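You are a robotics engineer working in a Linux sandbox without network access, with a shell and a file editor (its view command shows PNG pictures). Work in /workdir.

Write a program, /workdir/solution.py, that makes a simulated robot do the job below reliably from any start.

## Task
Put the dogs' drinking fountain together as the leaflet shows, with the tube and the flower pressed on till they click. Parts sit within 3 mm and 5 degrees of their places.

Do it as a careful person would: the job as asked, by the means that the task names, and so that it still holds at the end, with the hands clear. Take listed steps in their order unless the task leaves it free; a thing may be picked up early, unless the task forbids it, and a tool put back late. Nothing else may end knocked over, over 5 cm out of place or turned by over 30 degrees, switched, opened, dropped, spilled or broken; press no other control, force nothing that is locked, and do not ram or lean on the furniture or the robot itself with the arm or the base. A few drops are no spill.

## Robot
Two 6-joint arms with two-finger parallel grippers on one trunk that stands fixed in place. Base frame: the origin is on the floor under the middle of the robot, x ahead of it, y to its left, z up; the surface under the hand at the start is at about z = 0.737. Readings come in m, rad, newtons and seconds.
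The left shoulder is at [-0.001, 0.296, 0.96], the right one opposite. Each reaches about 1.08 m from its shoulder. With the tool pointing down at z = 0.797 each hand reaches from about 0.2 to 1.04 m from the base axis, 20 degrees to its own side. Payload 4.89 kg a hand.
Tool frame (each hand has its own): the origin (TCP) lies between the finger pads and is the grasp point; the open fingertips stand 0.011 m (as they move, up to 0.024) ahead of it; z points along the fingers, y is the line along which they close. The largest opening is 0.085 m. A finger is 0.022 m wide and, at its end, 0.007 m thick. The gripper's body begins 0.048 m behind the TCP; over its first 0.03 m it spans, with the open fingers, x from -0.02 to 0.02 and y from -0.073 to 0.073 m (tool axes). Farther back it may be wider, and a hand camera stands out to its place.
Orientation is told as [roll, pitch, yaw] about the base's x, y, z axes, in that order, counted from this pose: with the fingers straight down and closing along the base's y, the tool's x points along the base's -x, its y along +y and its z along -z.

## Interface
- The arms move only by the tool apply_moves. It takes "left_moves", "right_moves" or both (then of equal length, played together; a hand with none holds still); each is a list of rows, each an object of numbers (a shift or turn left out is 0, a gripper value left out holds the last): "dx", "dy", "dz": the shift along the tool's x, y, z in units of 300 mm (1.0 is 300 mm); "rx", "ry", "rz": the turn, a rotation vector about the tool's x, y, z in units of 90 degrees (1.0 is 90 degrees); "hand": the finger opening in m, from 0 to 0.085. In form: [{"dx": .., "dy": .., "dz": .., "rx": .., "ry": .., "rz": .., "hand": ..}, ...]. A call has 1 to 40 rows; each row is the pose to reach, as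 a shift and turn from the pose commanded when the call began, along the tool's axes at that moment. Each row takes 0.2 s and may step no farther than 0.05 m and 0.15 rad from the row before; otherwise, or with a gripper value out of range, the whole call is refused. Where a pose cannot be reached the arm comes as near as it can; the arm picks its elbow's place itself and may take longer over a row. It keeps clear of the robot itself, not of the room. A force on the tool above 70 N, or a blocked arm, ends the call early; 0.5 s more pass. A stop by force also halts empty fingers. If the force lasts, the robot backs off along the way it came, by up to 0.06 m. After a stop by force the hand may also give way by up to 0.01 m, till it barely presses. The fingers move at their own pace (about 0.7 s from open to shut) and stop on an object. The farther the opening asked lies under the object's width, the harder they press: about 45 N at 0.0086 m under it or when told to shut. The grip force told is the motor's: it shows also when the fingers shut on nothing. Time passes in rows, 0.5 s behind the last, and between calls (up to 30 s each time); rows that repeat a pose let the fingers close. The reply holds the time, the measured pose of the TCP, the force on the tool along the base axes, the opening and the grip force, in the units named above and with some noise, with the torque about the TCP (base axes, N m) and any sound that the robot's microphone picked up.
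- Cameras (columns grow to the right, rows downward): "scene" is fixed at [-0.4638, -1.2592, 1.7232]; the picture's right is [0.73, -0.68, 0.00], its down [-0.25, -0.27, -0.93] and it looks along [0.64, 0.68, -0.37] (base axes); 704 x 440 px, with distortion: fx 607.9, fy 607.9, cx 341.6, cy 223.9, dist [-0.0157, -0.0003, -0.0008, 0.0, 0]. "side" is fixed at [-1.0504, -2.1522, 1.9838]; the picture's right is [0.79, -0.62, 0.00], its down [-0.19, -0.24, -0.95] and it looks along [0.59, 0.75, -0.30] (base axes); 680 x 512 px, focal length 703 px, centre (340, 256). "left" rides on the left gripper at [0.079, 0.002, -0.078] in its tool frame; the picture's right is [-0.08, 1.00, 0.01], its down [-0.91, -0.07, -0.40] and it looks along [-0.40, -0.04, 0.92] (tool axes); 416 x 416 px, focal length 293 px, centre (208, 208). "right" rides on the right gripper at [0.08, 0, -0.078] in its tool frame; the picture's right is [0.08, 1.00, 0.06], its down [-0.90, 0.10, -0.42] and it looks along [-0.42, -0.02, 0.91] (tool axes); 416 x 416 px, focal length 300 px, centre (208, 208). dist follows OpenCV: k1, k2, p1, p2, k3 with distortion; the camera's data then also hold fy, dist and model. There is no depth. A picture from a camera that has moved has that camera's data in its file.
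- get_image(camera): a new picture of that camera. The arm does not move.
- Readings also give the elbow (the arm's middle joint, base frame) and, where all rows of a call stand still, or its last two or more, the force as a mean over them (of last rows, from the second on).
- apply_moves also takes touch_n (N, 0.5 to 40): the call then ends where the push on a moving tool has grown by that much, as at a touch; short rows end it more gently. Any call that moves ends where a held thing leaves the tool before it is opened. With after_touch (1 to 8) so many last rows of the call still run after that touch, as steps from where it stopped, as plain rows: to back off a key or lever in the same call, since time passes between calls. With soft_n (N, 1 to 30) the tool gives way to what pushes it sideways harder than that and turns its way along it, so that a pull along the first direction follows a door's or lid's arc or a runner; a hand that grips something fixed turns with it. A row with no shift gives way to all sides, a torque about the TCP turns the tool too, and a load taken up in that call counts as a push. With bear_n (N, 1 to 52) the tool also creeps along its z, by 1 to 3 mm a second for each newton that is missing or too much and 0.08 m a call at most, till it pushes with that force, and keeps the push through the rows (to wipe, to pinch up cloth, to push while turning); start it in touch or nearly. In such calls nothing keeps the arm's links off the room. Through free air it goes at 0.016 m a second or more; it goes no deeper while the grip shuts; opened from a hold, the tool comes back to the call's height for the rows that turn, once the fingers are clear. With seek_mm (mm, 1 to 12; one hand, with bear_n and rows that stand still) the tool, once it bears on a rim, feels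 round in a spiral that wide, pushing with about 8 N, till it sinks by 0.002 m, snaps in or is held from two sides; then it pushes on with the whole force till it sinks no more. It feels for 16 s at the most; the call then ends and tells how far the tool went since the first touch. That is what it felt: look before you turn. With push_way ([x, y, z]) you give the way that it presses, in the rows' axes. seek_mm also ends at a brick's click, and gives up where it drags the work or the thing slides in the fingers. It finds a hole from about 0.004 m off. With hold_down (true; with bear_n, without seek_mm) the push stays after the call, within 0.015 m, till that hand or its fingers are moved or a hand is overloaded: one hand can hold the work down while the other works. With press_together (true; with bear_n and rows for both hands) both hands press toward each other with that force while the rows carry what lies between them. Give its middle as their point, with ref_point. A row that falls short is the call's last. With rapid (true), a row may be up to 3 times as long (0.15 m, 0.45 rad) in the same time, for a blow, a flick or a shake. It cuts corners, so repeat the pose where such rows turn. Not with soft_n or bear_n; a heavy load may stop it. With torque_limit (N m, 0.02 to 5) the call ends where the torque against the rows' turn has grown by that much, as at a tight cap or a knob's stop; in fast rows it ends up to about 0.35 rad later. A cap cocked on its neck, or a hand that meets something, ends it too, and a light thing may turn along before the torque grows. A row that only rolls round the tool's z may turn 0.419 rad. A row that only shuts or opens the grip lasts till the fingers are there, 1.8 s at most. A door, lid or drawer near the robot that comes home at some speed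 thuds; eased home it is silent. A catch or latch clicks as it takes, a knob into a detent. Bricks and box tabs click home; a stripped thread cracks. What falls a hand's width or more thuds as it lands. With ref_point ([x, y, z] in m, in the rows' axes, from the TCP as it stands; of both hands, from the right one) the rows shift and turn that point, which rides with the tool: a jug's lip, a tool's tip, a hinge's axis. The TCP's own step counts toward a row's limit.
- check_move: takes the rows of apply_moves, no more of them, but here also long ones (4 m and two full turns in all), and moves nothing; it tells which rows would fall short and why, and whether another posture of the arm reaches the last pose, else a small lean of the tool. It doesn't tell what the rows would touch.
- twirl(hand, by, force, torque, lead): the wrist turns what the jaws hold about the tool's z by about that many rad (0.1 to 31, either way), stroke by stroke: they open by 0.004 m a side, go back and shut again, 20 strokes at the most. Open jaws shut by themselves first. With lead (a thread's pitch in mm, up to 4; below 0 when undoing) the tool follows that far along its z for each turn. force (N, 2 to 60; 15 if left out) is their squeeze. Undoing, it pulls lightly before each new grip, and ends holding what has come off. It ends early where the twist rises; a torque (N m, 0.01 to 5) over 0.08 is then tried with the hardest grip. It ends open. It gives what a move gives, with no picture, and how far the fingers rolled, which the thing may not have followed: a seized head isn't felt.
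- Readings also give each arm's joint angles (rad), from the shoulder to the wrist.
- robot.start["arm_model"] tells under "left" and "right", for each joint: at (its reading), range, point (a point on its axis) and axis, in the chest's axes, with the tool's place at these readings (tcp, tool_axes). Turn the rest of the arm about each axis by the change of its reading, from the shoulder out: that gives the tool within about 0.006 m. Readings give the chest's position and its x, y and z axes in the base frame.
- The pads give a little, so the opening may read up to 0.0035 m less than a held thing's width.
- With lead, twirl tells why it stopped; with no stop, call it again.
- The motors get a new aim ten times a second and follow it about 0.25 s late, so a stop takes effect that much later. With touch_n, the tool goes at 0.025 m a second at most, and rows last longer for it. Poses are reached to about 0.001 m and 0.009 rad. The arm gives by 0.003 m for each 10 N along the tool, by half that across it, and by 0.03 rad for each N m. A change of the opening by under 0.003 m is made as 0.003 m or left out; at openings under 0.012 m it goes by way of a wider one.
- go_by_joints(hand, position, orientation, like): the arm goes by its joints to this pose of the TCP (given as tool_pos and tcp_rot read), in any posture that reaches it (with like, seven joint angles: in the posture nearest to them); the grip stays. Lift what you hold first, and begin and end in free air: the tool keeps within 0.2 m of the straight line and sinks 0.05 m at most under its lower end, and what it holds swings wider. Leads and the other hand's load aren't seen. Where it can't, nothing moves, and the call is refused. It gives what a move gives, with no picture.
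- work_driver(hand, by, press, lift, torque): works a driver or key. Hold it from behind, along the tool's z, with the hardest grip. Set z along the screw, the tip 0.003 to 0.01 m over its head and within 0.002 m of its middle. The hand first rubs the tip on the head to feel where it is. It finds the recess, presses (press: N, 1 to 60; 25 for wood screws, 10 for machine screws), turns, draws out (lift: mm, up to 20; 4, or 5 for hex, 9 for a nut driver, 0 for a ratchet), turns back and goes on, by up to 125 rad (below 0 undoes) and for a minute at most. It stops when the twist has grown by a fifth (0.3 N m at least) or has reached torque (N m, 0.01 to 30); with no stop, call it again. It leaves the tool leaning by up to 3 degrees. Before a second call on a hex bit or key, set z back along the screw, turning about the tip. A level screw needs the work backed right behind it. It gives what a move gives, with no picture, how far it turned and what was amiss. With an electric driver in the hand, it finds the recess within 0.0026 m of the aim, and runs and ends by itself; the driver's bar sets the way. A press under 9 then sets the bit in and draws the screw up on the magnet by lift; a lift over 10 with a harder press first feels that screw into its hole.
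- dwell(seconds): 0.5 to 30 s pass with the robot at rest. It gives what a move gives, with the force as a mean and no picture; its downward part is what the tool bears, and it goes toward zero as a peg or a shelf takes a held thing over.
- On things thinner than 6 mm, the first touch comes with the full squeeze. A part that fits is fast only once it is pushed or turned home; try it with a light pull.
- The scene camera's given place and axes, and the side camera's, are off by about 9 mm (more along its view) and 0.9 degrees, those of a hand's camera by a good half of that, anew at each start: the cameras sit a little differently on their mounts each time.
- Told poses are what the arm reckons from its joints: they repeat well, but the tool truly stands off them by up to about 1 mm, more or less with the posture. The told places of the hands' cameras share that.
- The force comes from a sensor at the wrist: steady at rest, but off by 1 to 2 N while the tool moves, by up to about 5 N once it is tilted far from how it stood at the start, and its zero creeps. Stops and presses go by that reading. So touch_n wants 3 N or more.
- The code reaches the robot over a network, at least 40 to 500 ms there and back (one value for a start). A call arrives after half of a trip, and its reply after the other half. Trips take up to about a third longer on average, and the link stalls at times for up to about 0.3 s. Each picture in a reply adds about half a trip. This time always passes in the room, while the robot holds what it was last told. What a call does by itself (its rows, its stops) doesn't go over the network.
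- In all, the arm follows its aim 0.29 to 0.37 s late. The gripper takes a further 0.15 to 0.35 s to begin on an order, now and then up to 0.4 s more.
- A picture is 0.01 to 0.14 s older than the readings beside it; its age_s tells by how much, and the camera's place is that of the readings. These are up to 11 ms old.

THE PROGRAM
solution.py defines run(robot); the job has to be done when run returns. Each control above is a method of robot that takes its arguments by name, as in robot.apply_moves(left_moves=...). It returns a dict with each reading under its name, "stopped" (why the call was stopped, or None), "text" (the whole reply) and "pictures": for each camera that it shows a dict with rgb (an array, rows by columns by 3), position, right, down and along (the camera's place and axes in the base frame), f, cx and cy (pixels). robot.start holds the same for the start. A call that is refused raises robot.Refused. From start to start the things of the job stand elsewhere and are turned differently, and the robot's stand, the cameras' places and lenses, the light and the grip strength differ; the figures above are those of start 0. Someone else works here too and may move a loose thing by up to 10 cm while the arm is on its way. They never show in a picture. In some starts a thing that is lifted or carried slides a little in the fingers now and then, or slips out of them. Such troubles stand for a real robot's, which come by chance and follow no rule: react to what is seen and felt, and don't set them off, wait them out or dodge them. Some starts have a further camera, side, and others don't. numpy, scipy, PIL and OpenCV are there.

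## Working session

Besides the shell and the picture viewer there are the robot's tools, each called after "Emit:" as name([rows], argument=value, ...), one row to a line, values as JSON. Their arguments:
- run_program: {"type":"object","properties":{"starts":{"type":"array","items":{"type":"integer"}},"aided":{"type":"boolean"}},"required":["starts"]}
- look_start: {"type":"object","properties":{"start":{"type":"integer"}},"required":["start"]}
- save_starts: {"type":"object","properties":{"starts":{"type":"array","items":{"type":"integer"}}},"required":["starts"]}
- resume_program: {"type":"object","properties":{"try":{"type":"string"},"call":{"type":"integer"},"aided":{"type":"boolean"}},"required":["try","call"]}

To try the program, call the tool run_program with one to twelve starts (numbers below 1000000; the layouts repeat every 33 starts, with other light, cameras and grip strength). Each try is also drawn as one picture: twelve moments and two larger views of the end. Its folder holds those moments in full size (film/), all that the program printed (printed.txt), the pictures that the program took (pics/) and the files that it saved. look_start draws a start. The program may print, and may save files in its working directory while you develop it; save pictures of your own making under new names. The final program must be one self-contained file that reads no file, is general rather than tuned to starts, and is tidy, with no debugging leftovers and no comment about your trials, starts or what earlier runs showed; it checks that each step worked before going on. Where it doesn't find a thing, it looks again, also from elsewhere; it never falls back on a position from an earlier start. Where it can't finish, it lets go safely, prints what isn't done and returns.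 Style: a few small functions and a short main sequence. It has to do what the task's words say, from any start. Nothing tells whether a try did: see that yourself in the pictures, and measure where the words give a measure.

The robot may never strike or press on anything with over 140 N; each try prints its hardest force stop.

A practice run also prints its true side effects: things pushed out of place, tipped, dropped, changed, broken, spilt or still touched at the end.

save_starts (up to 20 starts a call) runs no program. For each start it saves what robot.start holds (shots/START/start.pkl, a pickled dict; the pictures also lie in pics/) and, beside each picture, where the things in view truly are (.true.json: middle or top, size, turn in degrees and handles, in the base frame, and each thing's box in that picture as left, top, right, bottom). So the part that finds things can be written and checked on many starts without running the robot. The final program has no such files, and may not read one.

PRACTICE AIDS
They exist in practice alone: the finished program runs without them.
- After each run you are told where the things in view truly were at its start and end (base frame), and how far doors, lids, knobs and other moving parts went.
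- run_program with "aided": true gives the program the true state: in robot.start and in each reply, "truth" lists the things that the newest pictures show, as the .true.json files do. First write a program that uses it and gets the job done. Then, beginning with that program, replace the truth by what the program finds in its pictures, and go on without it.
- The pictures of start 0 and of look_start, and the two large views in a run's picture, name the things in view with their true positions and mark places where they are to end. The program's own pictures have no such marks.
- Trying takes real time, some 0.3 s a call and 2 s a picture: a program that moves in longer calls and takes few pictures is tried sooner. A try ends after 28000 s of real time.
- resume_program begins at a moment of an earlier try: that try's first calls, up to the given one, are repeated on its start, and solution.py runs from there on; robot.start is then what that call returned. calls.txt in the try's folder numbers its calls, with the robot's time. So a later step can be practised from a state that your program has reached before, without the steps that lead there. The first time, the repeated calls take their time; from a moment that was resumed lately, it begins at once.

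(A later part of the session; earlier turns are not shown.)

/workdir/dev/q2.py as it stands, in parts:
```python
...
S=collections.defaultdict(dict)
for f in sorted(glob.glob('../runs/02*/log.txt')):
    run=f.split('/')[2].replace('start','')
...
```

View /workdir/dev/m.png

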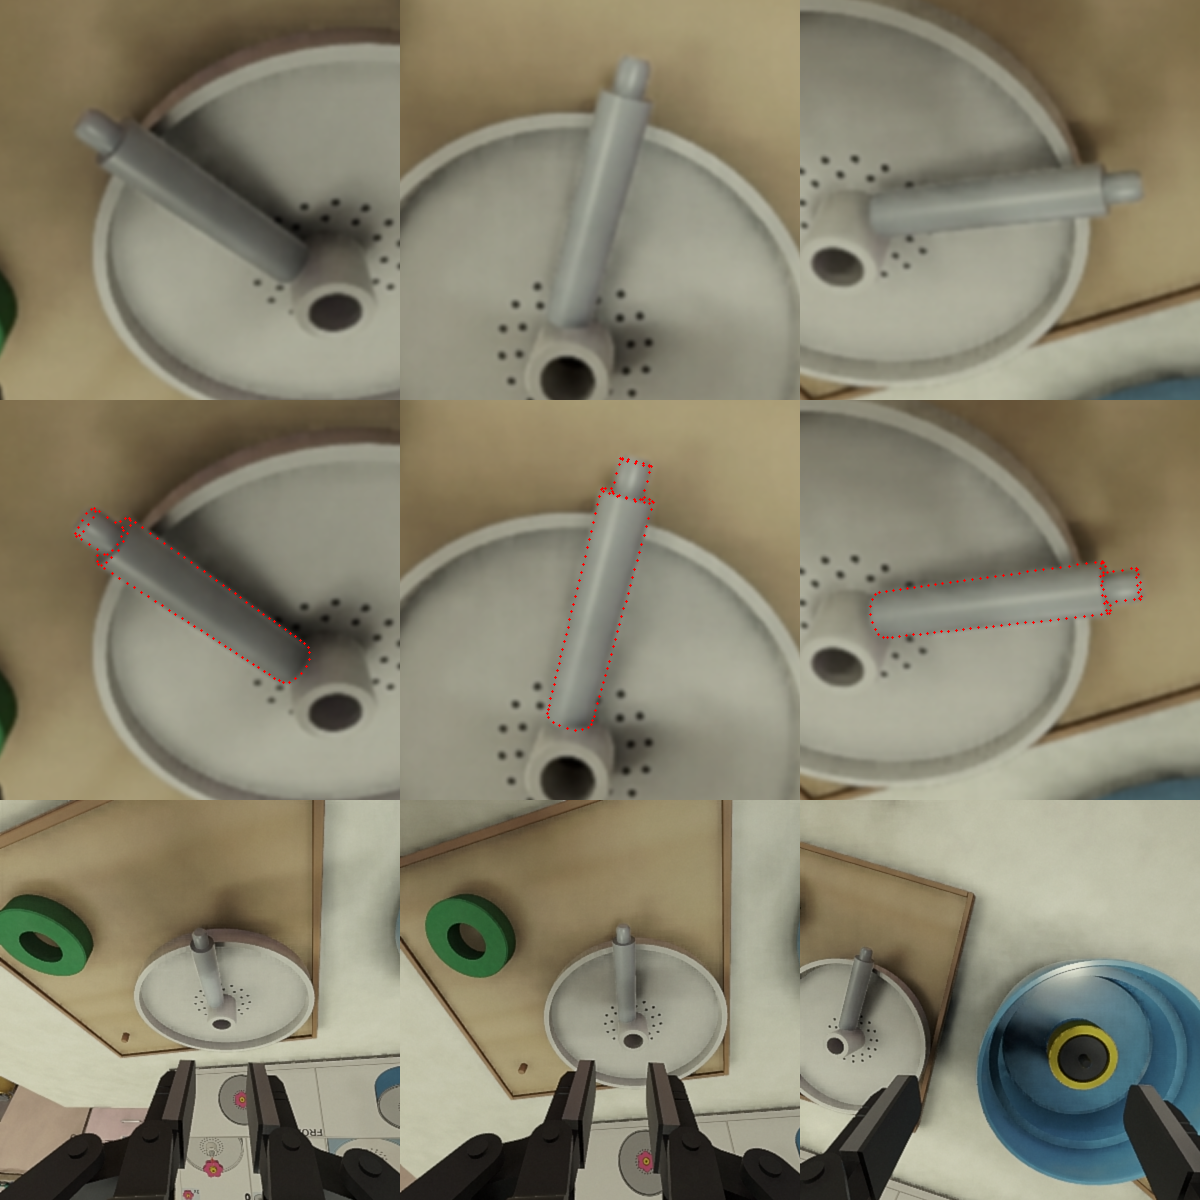

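```bash
cd /workdir/dev; cat clean.py | head -3; cat build.sh; grep -H "hunt relocate" ../runs/0[23]*/log.txt | grep "riser" | sed 's/..\/runs\///; s/log.txt://' | cut -c1-150; grep -h "hunt relocate" ../runs/0[23]*/log.txt | wc -l; grep -h "match sight riser" ../runs/0[23]*/log.txt | awk '{print $6}' | sort -n | head -30 | tr '\n' ' '; grep -H "match sight riser tube 0.[0123]" ../runs/0[23]*/log.txt | sed 's/..\/runs\///; s/log.txt://'| cut -c1-150
```

```text
"""Puts the dogs' drinking fountain together in the order of its leaflet.

The hand cameras find each part by fitting its shape to the edges in their pictures. A part is gripped, measured
cd /workdir/dev; cat p1_vision.py p2_arm.py p3_task.py > clean.py; cat clean.py p9_debug.py > dbg.py
if [ "$1" = clean ]; then cp clean.py ../solution.py; else cp dbg.py ../solution.py; fi; python3 -c "import dbg"; date
020_start21/   @106 hunt relocate riser tube 0.60 [ 814.5 -463.4  758.9] tilt 0.2 err [-0.7 -0.5 -1.1] ttilt 0
020_start38/   @135 hunt relocate riser tube 0.43 [ 710.5 -452.3  733.5] tilt 59.8 err [-193.8  186.1    4.1] ttilt 87
020_start38/   @144 hunt relocate riser tube 0.67 [ 890.2 -563.2  746.7] tilt 86.8 err [-0.1  0.6 -1. ] ttilt 87
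020_start38/   @169 hunt relocate riser tube 0.61 [ 911.4 -631.3  750.8] tilt 93.4 err [-3.3  9.9 -1.6] ttilt 87
020_start38/   @194 hunt relocate riser tube 0.69 [ 891.7 -563.9  746.9] tilt 86.6 err [-0.6  0.9 -0.6] ttilt 87
020_start38/   @219 hunt relocate riser tube 0.60 [ 912.5 -632.6  751.5] tilt 93.6 err [-3.2  9.6 -1.1] ttilt 87
020_start38/   @244 hunt relocate riser tube 0.68 [ 892.3 -563.9  747. ] tilt 86.6 err [-0.9  0.9 -0.5] ttilt 87
020_start38/   @269 hunt relocate riser tube 0.67 [ 892.5 -562.7  746.9] tilt 86.6 err [-0.6  0.1 -0.6] ttilt 87
020_start38/   @294 hunt relocate riser tube 0.67 [ 893.3 -561.6  747. ] tilt 86.9 err [-0.6  0.3 -0.8] ttilt 87
020_start38/   @319 hunt relocate riser tube 0.67 [ 893.9 -560.5  747.2] tilt 86.5 err [-0.9  0.4 -0.3] ttilt 87
020_start38/   @344 hunt relocate riser tube 0.68 [ 896.1 -558.1  746.9] tilt 86.5 err [-0.4 -0.1 -0.6] ttilt 87
020_start49/   @138 hunt relocate riser tube 0.55 [ 838.1 -407.2  750. ] tilt 89.4 err [-0.2  0.3  0.4] ttilt 90
020_start49/   @165 hunt relocate riser tube 0.61 [ 704.4 -158.7  738.6] tilt 90.0 err [-0.3  0.2 -0.4] ttilt 90
021_start21/   @108 hunt relocate riser tube 0.59 [ 819.  -477.9  759.5] tilt 0.3 err [-1.  -1.1 -0.5] ttilt 0
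021_start35/   @113 hunt relocate riser tube 0.33 [ 688.2 -268.1  746.5] tilt 78.0 err [-48.7 -91.7   6. ] ttilt 90
021_start35/   @122 hunt relocate riser tube 0.30 [ 919.  -310.7  746.5] tilt 44.4 err [ 123.7 -156.8   26.8] ttilt 90
021_start35/   @137 hunt relocate riser tube 0.36 [ 996.4 -274.9  735.7] tilt 60.5 err [ 210.5 -133.4    6.8] ttilt 90
021_start35/   @153 hunt relocate riser tube 0.33 [992.5  34.7 747.3] tilt 27.3 err [234.3 210.4  34.7] ttilt 90
021_start35/   @163 hunt relocate riser tube 0.32 [983.4 -79.8 742.2] tilt 89.9 err [205.7 137.2  -6.8] ttilt 90
021_start35/   @173 hunt relocate riser tube 0.33 [1037.5   28.4  784.9] tilt 122.8 err [226.2 208.3  13.7] ttilt 90
021_start35/   @189 hunt relocate riser tube 0.33 [ 994.9 -310.4  741.1] tilt 90.8 err [217.3 -93.4  -8.5] ttilt 90
021_start35/   @198 hunt relocate riser tube 0.33 [ 964.4 -253.7  793.9] tilt 134.7 err [ 203.4 -102.1   16.1] ttilt 90
021_start35/   @213 hunt relocate riser tube 0.40 [ 670.  -417.9  738.9] tilt 87.7 err [-112.9 -282.4   -8.5] ttilt 90
021_start35/   @222 hunt relocate riser tube 0.47 [ 684.3 -268.8  747.1] tilt 88.5 err [ -98.4 -133.4   -0.8] ttilt 90
021_start35/   @231 hunt relocate riser tube 0.43 [ 670.5 -420.8  737.1] tilt 89.9 err [-101.7 -204.1  -11.8] ttilt 90
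021_start35/   @240 hunt relocate riser tube 0.40 [ 658.5 -502.   740.8] tilt 92.8 err [-112.4 -285.5  -10.2] ttilt 90
021_start35/   @256 hunt relocate riser tube 0.41 [657.7 119.7 741.6] tilt 90.8 err [-120.5  254.7   -7.9] ttilt 90
021_start35/   @265 hunt relocate riser tube 0.40 [658.9 174.3 743.4] tilt 92.1 err [-119.1  309.3   -7. ] ttilt 90
021_start35/   @275 hunt relocate riser tube 0.29 [ 797.1 -186.1  749.6] tilt 88.8 err [-18.2   4.3   1.4] ttilt 90
021_start35/   @285 hunt relocate riser tube 0.42 [660.3 180.1 740.2] tilt 90.8 err [-117.8  315.1   -9.3] ttilt 90
021_start35/   @307 hunt relocate riser tube 0.44 [ 688.  -266.2  740.3] tilt 89.3 err [ -94.4 -130.9   -8.1] ttilt 90
021_start35/   @316 hunt relocate riser tube 0.40 [ 677.7 -346.6  740.9] tilt 90.6 err [-103.9 -211.4   -8.5] ttilt 90
021_start35/   @325 hunt relocate riser tube 0.44 [ 678.9 -336.8  741.3] tilt 91.2 err [ -92.8 -120.1   -8.5] ttilt 90
021_start35/   @334 hunt relocate riser tube 0.43 [ 668.2 -430.8  740.1] tilt 92.0 err [-103.4 -214.2  -10.4] ttilt 90
021_start35/   @343 hunt relocate riser tube 0.43 [ 678.2 -359.9  736.3] tilt 87.7 err [-104.5 -224.4  -11.1] ttilt 90
021_start35/   @358 hunt relocate riser tube 0.33 [ 758.7 -267.8  760.7] tilt 102.2 err [-58.4 -92.2   3. ] ttilt 90
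021_start35/   @367 hunt relocate riser tube 0.39 [ 975.  -334.5  788.4] tilt 134.6 err [ 209.8 -131.9   10.6] ttilt 90
021_start35/   @376 hunt relocate riser tube 0.35 [ 972.1 -236.7  790.5] tilt 134.3 err [207.9 -87.2  12.9] ttilt 90
021_start35/   @392 hunt relocate riser tube 0.35 [989.2  33.6 746.7] tilt 30.2 err [232.8 210.2  33.1] ttilt 90
021_start35/   @402 hunt relocate riser tube 0.30 [1022.9    9.1  807.5] tilt 150.2 err [225.5 184.6  22.9] ttilt 90
021_start35/   @411 hunt relocate riser tube 0.21 [854.7 -74.3 738.8] tilt 43.5 err [ 54.6 117.9  19.6] ttilt 90
021_start35/   @426 hunt relocate riser tube 0.33 [ 995.3 -318.7  741. ] tilt 89.9 err [ 217.1 -101.7   -7.9] ttilt 90
021_start35/   @435 hunt relocate riser tube 0.38 [ 977.1 -329.2  791.5] tilt 138.6 err [ 210.  -127.9   11.8] ttilt 90
021_start35/   @444 hunt relocate riser tube 0.32 [ 878.9 -366.2  809.7] tilt 150.0 err [ 121.4 -183.9   25.2] ttilt 90
021_start35/   @459 hunt relocate riser tube 0.42 [ 670.4 -418.5  738.5] tilt 87.4 err [-112.7 -283.    -8.7] ttilt 90
021_start35/   @468 hunt relocate riser tube 0.42 [ 668.7 -426.5  739.1] tilt 88.8 err [-113.7 -291.1   -9. ] ttilt 90
021_start35/   @484 hunt relocate riser tube 0.41 [655.3  28.8 740.9] tilt 90.6 err [-120.3  245.8   -8.5] ttilt 90
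021_start35/   @494 hunt relocate riser tube 0.33 [ 774.  -190.3  820.1] tilt 134.6 err [ 5.4 13.7 42.3] ttilt 90
021_start35/   @504 hunt relocate riser tube 0.41 [659.4 163.4 741.1] tilt 91.5 err [-118.7  298.5   -8.9] ttilt 90
021_start35/   @513 hunt relocate riser tube 0.39 [661.6 179.5 737.1] tilt 58.6 err [-125.2  321.9    9.4] ttilt 90
021_start35/   @532 hunt relocate riser tube 0.44 [ 689.7 -260.   738.6] tilt 87.9 err [ -93.2 -124.5   -8.8] ttilt 90
021_start35/   @541 hunt relocate riser tube 0.41 [ 676.4 -368.9  737.8] tilt 88.4 err [-106.2 -233.5  -10. ] ttilt 90
021_start35/   @550 hunt relocate riser tube 0.42 [ 671.9 -409.6  736.9] tilt 87.5 err [-111.  -274.1  -10.4] ttilt 90
021_start35/   @559 hunt relocate riser tube 0.45 [ 668.5 -428.5  739.1] tilt 91.1 err [-103.3 -211.9  -10.6] ttilt 90
021_start35/   @574 hunt relocate riser tube 0.32 [ 684.7 -254.8  746. ] tilt 94.7 err [-52.  -85.8  -6.4] ttilt 90
021_start35/   @583 hunt relocate riser tube 0.37 [ 974.8 -334.7  788.5] tilt 134.3 err [ 209.6 -131.8   10.9] ttilt 90
021_start35/   @599 hunt relocate riser tube 0.32 [988.3  34.  744.9] tilt 30.1 err [231.9 210.4  31.4] ttilt 90
021_start35/   @609 hunt relocate riser tube 0.29 [973.  -84.6 751.7] tilt 90.1 err [195.3 132.4   2.6] ttilt 90
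021_start35/   @619 hunt relocate riser tube 0.35 [978.7  35.7 743.2] tilt 56.5 err [235.4 205.8  16.8] ttilt 90
021_start35/   @635 hunt relocate riser tube 0.33 [ 993.7 -319.   744.6] tilt 90.6 err [ 215.8 -102.    -4.8] ttilt 90
021_start35/   @644 hunt relocate riser tube 0.31 [ 878.1 -368.6  813.1] tilt 150.2 err [ 120.3 -185.7   28.5] ttilt 90
021_start35/   @653 hunt relocate riser tube 0.29 [ 856.6 -341.3  799. ] tilt 136.5 err [  85.1 -192.9   20.2] ttilt 90
021_start35/   @668 hunt relocate riser tube 0.45 [ 684.5 -269.2  746.6] tilt 88.5 err [ -98.1 -133.8   -1.3] ttilt 90
021_start35/   @677 hunt relocate riser tube 0.37 [ 658.8 -499.5  741. ] tilt 94.0 err [-111.6 -283.1  -10.9] ttilt 90
021_start35/   @686 hunt relocate riser tube 0.30 [ 711.2 -316.6  787.5] tilt 119.4 err [ -33.  -126.5   18.4] ttilt 90
021_start35/   @695 hunt relocate riser tube 0.38 [ 657.8 -506.2  741.2] tilt 92.3 err [-113.4 -289.7   -9.4] ttilt 90
021_start35/   @711 hunt relocate riser tube 0.42 [658.2 117.6 741.6] tilt 89.5 err [-118.1  334.6   -7. ] ttilt 90
021_start35/   @720 hunt relocate riser tube 0.42 [657.8 127.6 742. ] tilt 91.2 err [-120.3  262.7   -7.9] ttilt 90
021_start35/   @730 hunt relocate riser tube 0.31 [ 779.1 -174.7  804.5] tilt 136.3 err [10.  28.5 25.9] ttilt 90
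021_start35/   @740 hunt relocate riser tube 0.40 [659.8 169.2 741. ] tilt 91.2 err [-118.4  304.2   -8.9] ttilt 90
021_start35/   @762 hunt relocate riser tube 0.41 [ 670.6 -419.1  737.7] tilt 89.1 err [-101.9 -202.4  -10.6] ttilt 90
021_start35/   @771 hunt relocate riser tube 0.41 [ 673.4 -387.4  739.9] tilt 88.0 err [-109.3 -252.    -7.7] ttilt 90
021_start35/   @779 hunt relocate riser tube 0.37 [ 673.8 -356.2  747.4] tilt 87.9 err [-109.1 -220.7   -0.2] ttilt 90
021_start35/   @787 hunt relocate riser tube 0.43 [ 678.6 -357.8  736.4] tilt 87.9 err [-104.3 -222.4  -11.1] ttilt 90
021_start35/   @802 hunt relocate riser tube 0.32 [ 768.2 -281.1  740.8] tilt 90.0 err [ -49.5 -100.1   -8.2] ttilt 90
021_start35/   @811 hunt relocate riser tube 0.37 [ 979.8 -243.8  771.2] tilt 120.6 err [ 212.7 -101.7    1.3] ttilt 90
021_start35/   @820 hunt relocate riser tube 0.38 [ 973.4 -332.3  788.8] tilt 135.1 err [ 209.1 -130.3   10.8] ttilt 90
021_start35/   @836 hunt relocate riser tube 0.34 [987.8  33.9 743.8] tilt 30.1 err [231.3 210.4  30.3] ttilt 90
021_start35/   @846 hunt relocate riser tube 0.31 [983.4 -72.3 741.9] tilt 90.0 err [205.9 144.7  -7.1] ttilt 90
021_start35/   @856 hunt relocate riser tube 0.37 [903.1 147.  750. ] tilt 59.0 err [110.7 291.4  22.1] ttilt 90
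021_start35/   @866 hunt relocate riser tube 0.31 [825.8 -51.7 780.1] tilt 119.1 err [ 15.1 112.1  11.2] ttilt 90
021_start35/   @881 hunt relocate riser tube 0.32 [ 874.8 -370.5  817.3] tilt 148.9 err [ 117.3 -186.4   33.2] ttilt 90
021_start35/   @890 hunt relocate riser tube 0.32 [ 994.2 -309.2  742.2] tilt 89.6 err [216.1 -92.2  -6.5] ttilt 90
021_start35/   @899 hunt relocate riser tube 0.32 [ 994.1 -317.1  743.1] tilt 91.3 err [ 216.5 -100.2   -6.8] ttilt 90
021_start35/   @908 hunt relocate riser tube 0.28 [ 889.2 -402.4  754.9] tilt 45.0 err [ 106.  -198.1   34.9] ttilt 90
021_start35/   @917 hunt relocate riser tube 0.29 [ 996.7 -368.4  742.4] tilt 89.0 err [ 218.5 -151.4   -5.9] ttilt 90
021_start35/   @932 hunt relocate riser tube 0.45 [ 678.  -336.8  742.5] tilt 91.9 err [ -93.1 -120.2   -7.8] ttilt 90
021_start35/   @941 hunt relocate riser tube 0.39 [ 670.6 -417.6  738. ] tilt 89.0 err [-111.9 -282.3  -10.3] ttilt 90
021_start35/   @956 hunt relocate riser tube 0.39 [ 811.6 -196.7  747.5] tilt 90.0 err [ 0.   1.2 -1.4] ttilt 90
021_start35/   @966 hunt relocate riser tube 0.42 [658.2 126.3 741.5] tilt 90.8 err [-120.   261.3   -8. ] ttilt 90
021_start35/   @990 hunt relocate riser tube 0.40 [ 671.1 -410.6  738.7] tilt 87.2 err [-112.  -275.1   -8.2] ttilt 90
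021_start35/   @999 hunt relocate riser tube 0.41 [ 670.9 -415.9  738. ] tilt 87.7 err [-112.1 -280.4   -9.3] ttilt 90
021_start35/   @1008 hunt relocate riser tube 0.46 [ 688.6 -265.1  739.6] tilt 87.4 err [ -94.5 -129.5   -7.5] ttilt 90
021_start35/   @1017 hunt relocate riser tube 0.40 [ 671.9 -405.   738.5] tilt 88.0 err [-111.  -269.6   -9. ] ttilt 90
021_start35/   @1032 hunt relocate riser tube 0.35 [ 981.6 -336.2  774.1] tilt 123.1 err [ 214.1 -127.2    2.7] ttilt 90
021_start35/   @1041 hunt relocate riser tube 0.33 [ 689.1 -267.9  742.6] tilt 76.0 err [-48.1 -92.4   3.5] ttilt 90
021_start35/   @1057 hunt relocate riser tube 0.34 [992.1  34.7 746.2] tilt 27.6 err [234.1 210.3  33.5] ttilt 90
021_start35/   @1067 hunt relocate riser tube 0.30 [971.5 -13.5 752.6] tilt 91.3 err [195.7 121.5   2.7] ttilt 90
021_start35/   @1077 hunt relocate riser tube 0.40 [660.5 273.5 736.3] tilt 91.9 err [-75.5 448.8 -14.1] ttilt 90
021_start35/   @1086 hunt relocate riser tube 0.35 [989.7  37.7 741.6] tilt 43.2 err [198.8 238.1  22.5] ttilt 90
021_start35/   @1102 hunt relocate riser tube 0.32 [ 996.2 -320.1  742.4] tilt 90.9 err [ 218.3 -103.1   -7.2] ttilt 90
021_start35/   @1111 hunt relocate riser tube 0.35 [ 996.6 -310.1  739.8] tilt 89.8 err [218.6 -93.2  -9. ] ttilt 90
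021_start35/   @1120 hunt relocate riser tube 0.31 [ 904.1 -405.4  753.3] tilt 45.6 err [ 109.5 -252.9   33. ] ttilt 90
021_start35/   @1129 hunt relocate riser tube 0.30 [ 906.4 -396.6  751.8] tilt 45.4 err [ 118.3 -193.6   31.6] ttilt 90
021_start35/   @1144 hunt relocate riser tube 0.46 [ 683.3 -270.6  748.8] tilt 89.0 err [ -99.3 -135.2    0.5] ttilt 90
021_start35/   @1159 hunt relocate riser tube 0.26 [ 802.  -192.   772.6] tilt 89.5 err [-10.1   5.2  24. ] ttilt 90
021_start35/   @1169 hunt relocate riser tube 0.36 [657.8 111.7 741.2] tilt 60.1 err [-128.6  253.5   12.7] ttilt 90
021_start35/   @1178 hunt relocate riser tube 0.40 [658.   72.1 738. ] tilt 88.2 err [-118.5  289.1   -9.7] ttilt 90
021_start35/   @1200 hunt relocate riser tube 0.44 [ 690.1 -258.7  737.8] tilt 88.7 err [ -92.4 -123.3  -10.2] ttilt 90
021_start35/   @1209 hunt relocate riser tube 0.40 [ 677.5 -351.9  740. ] tilt 89.2 err [-104.7 -216.6   -8.4] ttilt 90
021_start35/   @1224 hunt relocate riser tube 0.34 [ 997.1 -269.4  737.8] tilt 58.3 err [ 210.  -126.7   10.3] ttilt 90
021_start35/   @1233 hunt relocate riser tube 0.38 [ 978.8 -240.7  774.2] tilt 120.3 err [212.3 -98.5   4.5] ttilt 90
021_start35/   @1249 hunt relocate riser tube 0.31 [988.3  34.2 744.3] tilt 32.0 err [233.  209.2  30. ] ttilt 90
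021_start35/   @1259 hunt relocate riser tube 0.29 [981.9   6.2 741. ] tilt 92.6 err [210.6 141.6  -9.8] ttilt 90
021_start35/   @1269 hunt relocate riser tube 0.36 [898.4 141.3 759.3] tilt 57.9 err [106.  286.1  32. ] ttilt 90
021_start35/   @1285 hunt relocate riser tube 0.33 [ 881.1 -365.9  807.8] tilt 151.2 err [ 123.2 -184.8   22.8] ttilt 90
021_start35/   @1294 hunt relocate riser tube 0.33 [ 997.1 -328.7  740.5] tilt 90.3 err [ 219.  -111.7   -8.7] ttilt 90
021_start35/   @1303 hunt relocate riser tube 0.33 [ 996.4 -313.7  740.9] tilt 90.4 err [218.6 -96.7  -8.3] ttilt 90
021_start35/   @1318 hunt relocate riser tube 0.45 [ 678.5 -339.   741.5] tilt 91.8 err [ -92.9 -122.4   -8.8] ttilt 90
021_start35/   @1327 hunt relocate riser tube 0.42 [ 671.7 -408.1  738.6] tilt 86.1 err [-111.8 -272.5   -7.6] ttilt 90
021_start35/   @1336 hunt relocate riser tube 0.40 [ 658.6 -500.6  741.4] tilt 90.5 err [-113.3 -284.    -7.9] ttilt 90
021_start35/   @1345 hunt relocate riser tube 0.43 [ 669.5 -419.7  739.7] tilt 89.9 err [-102.7 -203.    -9.3] ttilt 90
021_start35/   @1360 hunt relocate riser tube 0.32 [ 802.6 -207.8  764.9] tilt 103.0 err [-2.9 -3.8  6.7] ttilt 90
021_start35/   @1370 hunt relocate riser tube 0.42 [657.1 112.8 742.6] tilt 92.0 err [-120.7  247.8   -7.8] ttilt 90
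021_start35/   @1379 hunt relocate riser tube 0.35 [660.3 130.  736.6] tilt 45.0 err [-129.4  279.9   16.6] ttilt 90
< truncated lines 131-143 >
...cate riser tube 0.32 [ 877. -376.  818.] tilt 148.7 err [ 116.4 -213.5   34. ] ttilt 90
021_start35/   @1546 hunt relocate riser tube 0.31 [ 876.3 -375.5  816.1] tilt 149.2 err [ 119.1 -192.7   31.9] ttilt 90
021_start35/   @1561 hunt relocate riser tube 0.40 [ 661.7 -509.9  739. ] tilt 91.7 err [-109.9 -293.3  -11.2] ttilt 90
021_start35/   @1570 hunt relocate riser tube 0.46 [ 691.3 -262.8  739.4] tilt 89.7 err [ -90.9 -127.5   -9.4] ttilt 90
021_start35/   @1585 hunt relocate riser tube 0.32 [ 738.3 -147.   746.8] tilt 87.6 err [-6.1  4.2 -0.5] ttilt 90
021_start35/   @1595 hunt relocate riser tube 0.42 [657.3 109.4 742.5] tilt 91.0 err [-120.9  244.4   -7.3] ttilt 90
021_start35/   @1604 hunt relocate riser tube 0.40 [660.2 170.9 739.8] tilt 59.2 err [-126.6  313.    11.8] ttilt 90
021_start35/   @1626 hunt relocate riser tube 0.45 [ 688.9 -266.4  743.4] tilt 89.5 err [ -93.4 -131.1   -5.2] ttilt 90
021_start35/   @1635 hunt relocate riser tube 0.43 [ 691.3 -263.7  740.1] tilt 88.2 err [ -91.6 -128.2   -7.6] ttilt 90
021_start35/   @1644 hunt relocate riser tube 0.41 [ 677.4 -347.6  746.3] tilt 87.0 err [-105.6 -212.1   -0.6] ttilt 90
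021_start35/   @1653 hunt relocate riser tube 0.41 [ 670.8 -426.2  740.1] tilt 90.4 err [-101.2 -209.5   -9.2] ttilt 90
021_start35/   @1662 hunt relocate riser tube 0.40 [ 674.7 -403.4  738.1] tilt 86.2 err [-108.5 -267.8   -8.2] ttilt 90
021_start35/   @1677 hunt relocate riser tube 0.38 [ 975.6 -331.4  789.3] tilt 135.9 err [ 210.8 -129.7   10.9] ttilt 90
021_start35/   @1693 hunt relocate riser tube 0.36 [990.2  33.6 747.3] tilt 29.9 err [233.6 210.1  33.9] ttilt 90
021_start35/   @1703 hunt relocate riser tube 0.29 [989.7 -12.8 741.7] tilt 89.4 err [212.9 122.2  -6.9] ttilt 90
021_start35/   @1713 hunt relocate riser tube 0.39 [901.5 145.2 750.1] tilt 57.5 err [109.4 290.1  23.2] ttilt 90
021_start35/   @1729 hunt relocate riser tube 0.35 [ 999.3 -320.6  742.3] tilt 60.4 err [ 207.4 -112.3   13.6] ttilt 90
021_start35/   @1738 hunt relocate riser tube 0.31 [ 685.7 -263.3  754.8] tilt 92.5 err [-50.7 -92.8   3.9] ttilt 90
021_start35/   @1747 hunt relocate riser tube 0.31 [ 880.2 -368.6  812.8] tilt 148.4 err [ 119.8 -206.3   28.9] ttilt 90
021_start35/   @1762 hunt relocate riser tube 0.42 [ 671.2 -432.8  738.5] tilt 87.4 err [-111.7 -297.3   -8.7] ttilt 90
021_start35/   @1771 hunt relocate riser tube 0.44 [ 687.9 -271.4  744.2] tilt 87.8 err [ -95.  -135.9   -3.2] ttilt 90
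021_start35/   @1780 hunt relocate riser tube 0.36 [ 664.2 -497.4  736.9] tilt 90.6 err [-107.7 -280.7  -12.5] ttilt 90
021_start35/   @1795 hunt relocate riser tube 0.59 [ 809.9 -199.6  748.3] tilt 90.0 err [-0.3  0.4 -0.7] ttilt 90
021_start35/   @1813 hunt relocate riser tube 0.31 [ 921.5 -309.3  747. ] tilt 46.7 err [ 126.  -156.7   26.1] ttilt 90
021_start35/   @1822 hunt relocate riser tube 0.33 [990.2 -37.  742.3] tilt 89.5 err [213.4  98.1  -6.3] ttilt 90
021_start35/   @1831 hunt relocate riser tube 0.34 [ 995.7 -310.5  741.3] tilt 89.6 err [217.8 -93.5  -7.4] ttilt 90
021_start35/   @1846 hunt relocate riser tube 0.31 [ 684.8 -262.1  742.6] tilt 89.0 err [-51.3 -86.9  -5.7] ttilt 90
021_start35/   @1855 hunt relocate riser tube 0.36 [ 995.1 -250.5  741.2] tilt 90.9 err [ 218.8 -115.5   -8.4] ttilt 90
021_start35/   @1871 hunt relocate riser tube 0.31 [992.7  34.9 747.2] tilt 29.7 err [236.  209.3  33.8] ttilt 90
021_start35/   @1881 hunt relocate riser tube 0.31 [991.1   4.2 738.1] tilt 89.4 err [214.2 139.2 -10.5] ttilt 90
021_start35/   @1890 hunt relocate riser tube 0.19 [763.  -63.9 801.7] tilt 135.5 err [ 13.9 118.7  23.5] ttilt 90
021_start35/   @1900 hunt relocate riser tube 0.34 [988.7  40.9 746. ] tilt 43.6 err [196.8 240.9  26.6] ttilt 90
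021_start35/   @1916 hunt relocate riser tube 0.30 [ 897.2 -338.7  784.6] tilt 119.4 err [ 127.1 -197.8   15.5] ttilt 90
021_start35/   @1925 hunt relocate riser tube 0.33 [ 879.7 -373.1  814.4] tilt 148.9 err [ 119.  -210.6   30.3] ttilt 90
021_start35/   @1934 hunt relocate riser tube 0.34 [ 962.6 -262.1  801.3] tilt 150.3 err [205.2 -91.3  16.7] ttilt 90
021_start35/   @1949 hunt relocate riser tube 0.38 [ 660.9 -503.3  742.1] tilt 92.8 err [-110.2 -286.8   -8.9] ttilt 90
021_start35/   @1958 hunt relocate riser tube 0.36 [ 665.2 -325.7  774.5] tilt 121.8 err [ -96.7 -118.3    3.9] ttilt 90
021_start35/   @1967 hunt relocate riser tube 0.42 [ 679.6 -365.9  736.9] tilt 88.6 err [-102.8 -230.5  -11.1] ttilt 90
021_start35/   @1976 hunt relocate riser tube 0.41 [ 672.  -419.2  739.9] tilt 88.8 err [-110.3 -283.9   -8.2] ttilt 90
021_start35/   @1992 hunt relocate riser tube 0.35 [656.5  51.8 736.6] tilt 60.0 err [-123.6  263.2    8.1] ttilt 90
021_start35/   @2002 hunt relocate riser tube 0.34 [ 811.5 -196.   764.9] tilt 105.4 err [1.  1.  5.1] ttilt 90
021_start35/   @2012 hunt relocate riser tube 0.41 [659.3 181.6 742.9] tilt 91.6 err [-118.7  316.7   -7.3] ttilt 90
021_start38/   @194 hunt relocate riser tube 0.42 [ 712.7 -438.   735.3] tilt 90.9 err [-176.   197.   -13.3] ttilt 89
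021_start38/   @203 hunt relocate riser tube 0.67 [ 886.4 -555.4  747.3] tilt 89.7 err [-0.1  0.3 -0.5] ttilt 89
021_start38/   @236 hunt relocate riser tube 0.58 [ 603.3 -217.3  739.4] tilt 90.3 err [-0.7  0.3 -0.8] ttilt 90
022_start46/   @115 hunt relocate riser tube 0.59 [ 886.8 -327.1  752. ] tilt 0.2 err [-0.1 -2.   0. ] ttilt 0
023_start55/   @112 hunt relocate riser tube 0.23 [ 758.7 -254.1  824.6] tilt 136.6 err [-107.5 -193.9   35.7] ttilt 90
023_start55/   @121 hunt relocate riser tube 0.50 [ 843.  -112.   760.4] tilt 89.8 err [ 0.7 -0.3  1.5] ttilt 90
023_start55/   @139 hunt relocate riser tube 0.25 [ 685.6 -233.4  807.1] tilt 131.7 err [-181.3 -175.9   20.8] ttilt 90
023_start55/   @148 hunt relocate riser tube 0.50 [ 843.  -112.3  760.2] tilt 90.0 err [ 0.7 -0.5  1.2] ttilt 90
023_start55/   @166 hunt relocate riser tube 0.28 [ 714.3 -275.4  749.6] tilt 44.5 err [-172.  -162.    19.9] ttilt 90
023_start55/   @175 hunt relocate riser tube 0.49 [ 842.7 -112.   760.1] tilt 89.6 err [ 0.5 -0.3  1.4] ttilt 90
023_start55/   @193 hunt relocate riser tube 0.27 [ 701.3 -231.4  805.9] tilt 135.8 err [-170.2 -172.7   17.5] ttilt 90
023_start55/   @202 hunt relocate riser tube 0.50 [ 842.9 -111.9  760.2] tilt 89.7 err [ 0.6 -0.2  1.4] ttilt 90
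023_start55/   @220 hunt relocate riser tube 0.51 [ 843.  -112.2  760.2] tilt 89.9 err [ 0.7 -0.5  1.3] ttilt 90
023_start55/   @238 hunt relocate riser tube 0.27 [ 705.8 -284.1  762.1] tilt 43.7 err [-178.8 -170.4   32.7] ttilt 90
023_start55/   @247 hunt relocate riser tube 0.51 [ 842.8 -111.8  760.5] tilt 89.9 err [ 0.6 -0.2  1.6] ttilt 90
023_start55/   @265 hunt relocate riser tube 0.51 [ 842.8 -112.   760.7] tilt 90.0 err [ 0.5 -0.2  1.7] ttilt 90
023_start55/   @283 hunt relocate riser tube 0.25 [ 712.6 -280.9  757.8] tilt 58.8 err [-171.2 -159.9   20. ] ttilt 90
023_start55/   @292 hunt relocate riser tube 0.51 [ 843.  -112.1  760.4] tilt 89.9 err [ 0.7 -0.4  1.5] ttilt 90
023_start55/   @310 hunt relocate riser tube 0.25 [ 714.1 -275.1  749.7] tilt 59.8 err [-170.1 -153.9   11.3] ttilt 90
023_start55/   @319 hunt relocate riser tube 0.50 [ 843.  -112.1  759.8] tilt 89.4 err [ 0.7 -0.3  1.2] ttilt 90
023_start58/   @254 hunt relocate riser tube 0.62 [ 921.1 -257.1  761. ] tilt 89.9 err [ 0.5 -0.3 -0.9] ttilt 90
023_start60/   @111 hunt relocate riser tube 0.58 [ 901.1 -413.6  764. ] tilt 90.0 err [-0.4 -0.1  2. ] ttilt 90
023_start63/   @111 hunt relocate riser tube 0.27 [ 735.4 -267.8  817.7] tilt 136.5 err [ -41.1 -228.9   31. ] ttilt 90
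023_start63/   @120 hunt relocate riser tube 0.28 [ 963.8 -279.7  747.6] tilt 88.7 err [ 179.8 -173.8   -8.5] ttilt 90
023_start63/   @129 hunt relocate riser tube 0.53 [ 772.1 -103.7  756.4] tilt 88.9 err [ 0.1 -0.5  0.2] ttilt 90
023_start63/   @147 hunt relocate riser tube 0.26 [ 735.3 -266.7  817.3] tilt 136.5 err [ -41.5 -228.    30.6] ttilt 90
023_start63/   @156 hunt relocate riser tube 0.34 [ 871.8 -188.6  788. ] tilt 120.3 err [  49.6 -127.2   10.4] ttilt 90
023_start63/   @165 hunt relocate riser tube 0.25 [ 964.6 -267.6  747.6] tilt 60.4 err [ 169.  -168.    10.9] ttilt 90
023_start63/   @174 hunt relocate riser tube 0.35 [ 745.4 -298.8  753.1] tilt 58.8 err [ -49.6 -199.6   17.4] ttilt 90
023_start63/   @183 hunt relocate riser tube 0.31 [ 872.4 -237.3  803.6] tilt 121.0 err [  94.  -206.4   25.5] ttilt 90
023_start63/   @192 hunt relocate riser tube 0.38 [ 648.1 -218.4  749.8] tilt 88.2 err [ -98.4 -147.4   -5.9] ttilt 90
023_start63/   @208 hunt relocate riser tube 0.24 [693.1 149.9 746. ] tilt 60.9 err [-103.1  180.2    8.9] ttilt 90
023_start63/   @218 hunt relocate riser tube 0.46 [ 648.1 -218.6  746.5] tilt 88.2 err [ -98.4 -147.1   -9.2] ttilt 90
023_start63/   @228 hunt relocate riser tube 0.21 [687.7  78.3 746.9] tilt 88.6 err [-58.3 141.2  -9.1] ttilt 90
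023_start63/   @238 hunt relocate riser tube 0.58 [ 772.3 -103.6  758.8] tilt 92.1 err [ 0.3 -0.5  0.4] ttilt 90
023_start63/   @256 hunt relocate riser tube 0.25 [ 736.4 -255.3  798.7] tilt 121.4 err [ -41.9 -224.2   20.4] ttilt 90
023_start63/   @265 hunt relocate riser tube 0.49 [ 647.6 -217.9  750. ] tilt 88.2 err [ -98.8 -147.2   -5.7] ttilt 90
023_start63/   @293 hunt relocate riser tube 0.41 [ 645.9 -207.9  753. ] tilt 91.5 err [-100.1 -142.3   -5.1] ttilt 90
023_start63/   @300 hunt relocate riser tube 0.32 [803.  -80.8 802.6] tilt 136.3 err [18.8 12.4 16. ] ttilt 90
023_start63/   @315 hunt relocate riser tube 0.27 [688.4  86.  746.9] tilt 87.8 err [-96.3 191.9  -8.5] ttilt 90
023_start63/   @325 hunt relocate riser tube 0.52 [ 647.4 -215.2  748.1] tilt 87.0 err [ -99.1 -144.1   -6.7] ttilt 90
023_start63/   @348 hunt relocate riser tube 0.43 [ 647.3 -215.3  747.4] tilt 90.6 err [ -99.1 -144.2  -10.1] ttilt 90
023_start63/   @357 hunt relocate riser tube 0.28 [ 664.5 -356.4  746.4] tilt 45.2 err [-127.1 -320.2   18.3] ttilt 90
023_start63/   @373 hunt relocate riser tube 0.24 [694.3 153.  747.3] tilt 89.0 err [-97.3 177.3  -8.9] ttilt 90
023_start63/   @383 hunt relocate riser tube 0.57 [ 772.1 -103.5  757.5] tilt 90.9 err [ 0.2 -0.4 -0.2] ttilt 90
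023_start63/   @401 hunt relocate riser tube 0.27 [ 750.1 -236.2  749.4] tilt 59.7 err [ -51.1 -203.6   13.1] ttilt 90
023_start63/   @411 hunt relocate riser tube 0.23 [788.7  71.5 765.5] tilt 107.5 err [-37.4 138.8  -3.8] ttilt 90
023_start63/   @421 hunt relocate riser tube 0.24 [ 961.4 -233.4  786.8] tilt 121.7 err [ 179.2 -133.9    8.2] ttilt 90
023_start63/   @430 hunt relocate riser tube 0.48 [ 647.6 -214.7  749.4] tilt 89.0 err [ -98.8 -143.9   -6.9] ttilt 90
023_start63/   @458 hunt relocate riser tube 0.40 [ 646.4 -206.2  759.3] tilt 90.6 err [-100.  -135.4    1.9] ttilt 90
023_start63/   @474 hunt relocate riser tube 0.26 [701.5  84.3 759.9] tilt 28.4 err [-103.9  155.8   39. ] ttilt 90
023_start63/   @484 hunt relocate riser tube 0.50 [ 645.8 -210.3  745.4] tilt 90.5 err [-100.5 -140.2  -11.9] ttilt 90
023_start63/   @507 hunt relocate riser tube 0.44 [ 646.1 -209.4  752.7] tilt 90.1 err [-100.2 -139.2   -4.3] ttilt 90
023_start63/   @523 hunt relocate riser tube 0.24 [693.4 157.4 747.3] tilt 46.1 err [-106.   195.6   18.7] ttilt 90
023_start63/   @532 hunt relocate riser tube 0.23 [791.5  70.4 754.9] tilt 89.8 err [-36.4 138.2  -2. ] ttilt 90
023_start63/   @542 hunt relocate riser tube 0.39 [ 872.5 -189.   785.4] tilt 120.7 err [  50.5 -128.1    7.4] ttilt 90
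023_start63/   @551 hunt relocate riser tube 0.54 [ 772.3 -103.5  756.5] tilt 88.9 err [ 0.2 -0.4  0.3] ttilt 90
023_start63/   @569 hunt relocate riser tube 0.26 [ 746.1 -287.4  769.7] tilt 44.1 err [ -49.2 -195.1   42.2] ttilt 90
023_start63/   @578 hunt relocate riser tube 0.35 [ 868.1 -191.1  795. ] tilt 120.3 err [  46.2 -132.1   17.4] ttilt 90
023_start63/   @588 hunt relocate riser tube 0.21 [687.5  81.3 748.6] tilt 90.6 err [-58.9 140.8  -8.9] ttilt 90
023_start63/   @598 hunt relocate riser tube 0.26 [ 962.9 -230.   784.6] tilt 118.1 err [ 179.9 -129.1    8.3] ttilt 90
023_start63/   @607 hunt relocate riser tube 0.60 [ 771.9 -103.4  759.4] tilt 92.4 err [ 0.1 -0.3  0.6] ttilt 90
025_start116/   @115 hunt relocate riser tube 0.53 [ 921.  -218.3  758.3] tilt 0.3 err [ 0.8 -0.3 -0.7] ttilt 0
025_start117/   @175 hunt relocate riser tube 0.59 [ 813.9 -402.6  737.7] tilt 0.6 err [ 0.6  0.7 -0.3] ttilt 0
025_start118/   @114 hunt relocate riser tube 0.62 [841.9   3.6 760.4] tilt 0.1 err [-1.1 -0.3  0.4] ttilt 0
025_start119/   @146 hunt relocate riser tube 0.60 [ 876.5 -167.6  756.9] tilt 0.1 err [-0.5  0.5 -1.1] ttilt 0
025_start122/   @171 hunt relocate riser tube 0.51 [ 850.  -340.1  745. ] tilt 1.0 err [ 0.7 -0.5  0. ] ttilt 0
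025_start123/   @141 hunt relocate riser tube 0.61 [ 887.2 -430.4  768.8] tilt 89.7 err [0.8 0.5 0.1] ttilt 90
451
0.12 0.17 0.19 0.19 0.20 0.22 0.22 0.29 0.33 0.33 0.34 0.35 0.35 0.35 0.35 0.36 0.39 0.40 0.41 0.41 0.41 0.43 0.43 0.44 0.44 0.45 0.45 0.45 0.45 0.46 021_start35/   @289 match sight riser tube 0.22 [ 686.4 -267.8  747.1] tilt 88.5 err [ -96.4 -132.4   -0.8] ttilt 90
021_start35/   @744 match sight riser tube 0.19 [ 682.5 -266.2  746.6] tilt 88.5 err [-100.1 -130.8   -1.3] ttilt 90
021_start35/   @970 match sight riser tube 0.33 [ 678.  -335.8  742.5] tilt 91.9 err [ -93.2 -119.2   -7.8] ttilt 90
021_start35/   @970 match sight riser tube 0.33 [ 678.  -335.8  742.5] tilt 91.9 err [ -93.2 -119.2   -7.9] ttilt 90
021_start35/   @972 match sight riser tube 0.29 [ 678.1 -334.8  742.5] tilt 91.9 err [ -93.1 -118.2   -7.8] ttilt 90
021_start35/   @1182 match sight riser tube 0.22 [ 685.3 -267.6  748.8] tilt 89.0 err [ -97.2 -132.2    0.5] ttilt 90
021_start35/   @1391 match sight riser tube 0.35 [ 677.5 -337.   741.5] tilt 91.8 err [ -93.9 -120.4   -8.8] ttilt 90
021_start35/   @1391 match sight riser tube 0.35 [ 678.4 -334.   741.5] tilt 91.9 err [ -93.  -117.4   -8.8] ttilt 90
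021_start35/   @1393 match sight riser tube 0.35 [ 678.4 -331.   741.5] tilt 91.9 err [ -93.  -114.4   -8.8] ttilt 90
021_start35/   @1395 match sight riser tube 0.34 [ 677.5 -331.   741.5] tilt 91.9 err [ -93.8 -114.4   -8.8] ttilt 90
021_start35/   @1608 match sight riser tube 0.17 [ 694.5 -265.8  739.3] tilt 89.7 err [ -87.7 -130.5   -9.5] ttilt 90
021_start35/   @2016 match sight riser tube 0.12 [ 677.5 -366.9  736.9] tilt 88.6 err [-104.9 -231.5  -11.1] ttilt 90
023_start63/   @272 match sight riser tube 0.36 [ 648.5 -217.8  749.9] tilt 88.2 err [ -98.  -147.    -5.8] ttilt 90
023_start63/   @329 match sight riser tube 0.20 [ 650.4 -214.1  748.1] tilt 87.0 err [ -96.1 -143.    -6.7] ttilt 90
023_start63/   @437 match sight riser tube 0.35 [ 647.5 -214.7  749.4] tilt 88.9 err [ -98.9 -143.9   -6.9] ttilt 90
023_start63/   @488 match sight riser tube 0.19 [ 648.8 -209.2  745.4] tilt 90.5 err [ -97.6 -139.1  -11.9] ttilt 90
025_start122/   @174 match sight riser tube 0.39 [ 854.7 -338.4  733.6] tilt 0.0 err [  5.7   0.6 -11.4] ttilt 0
```

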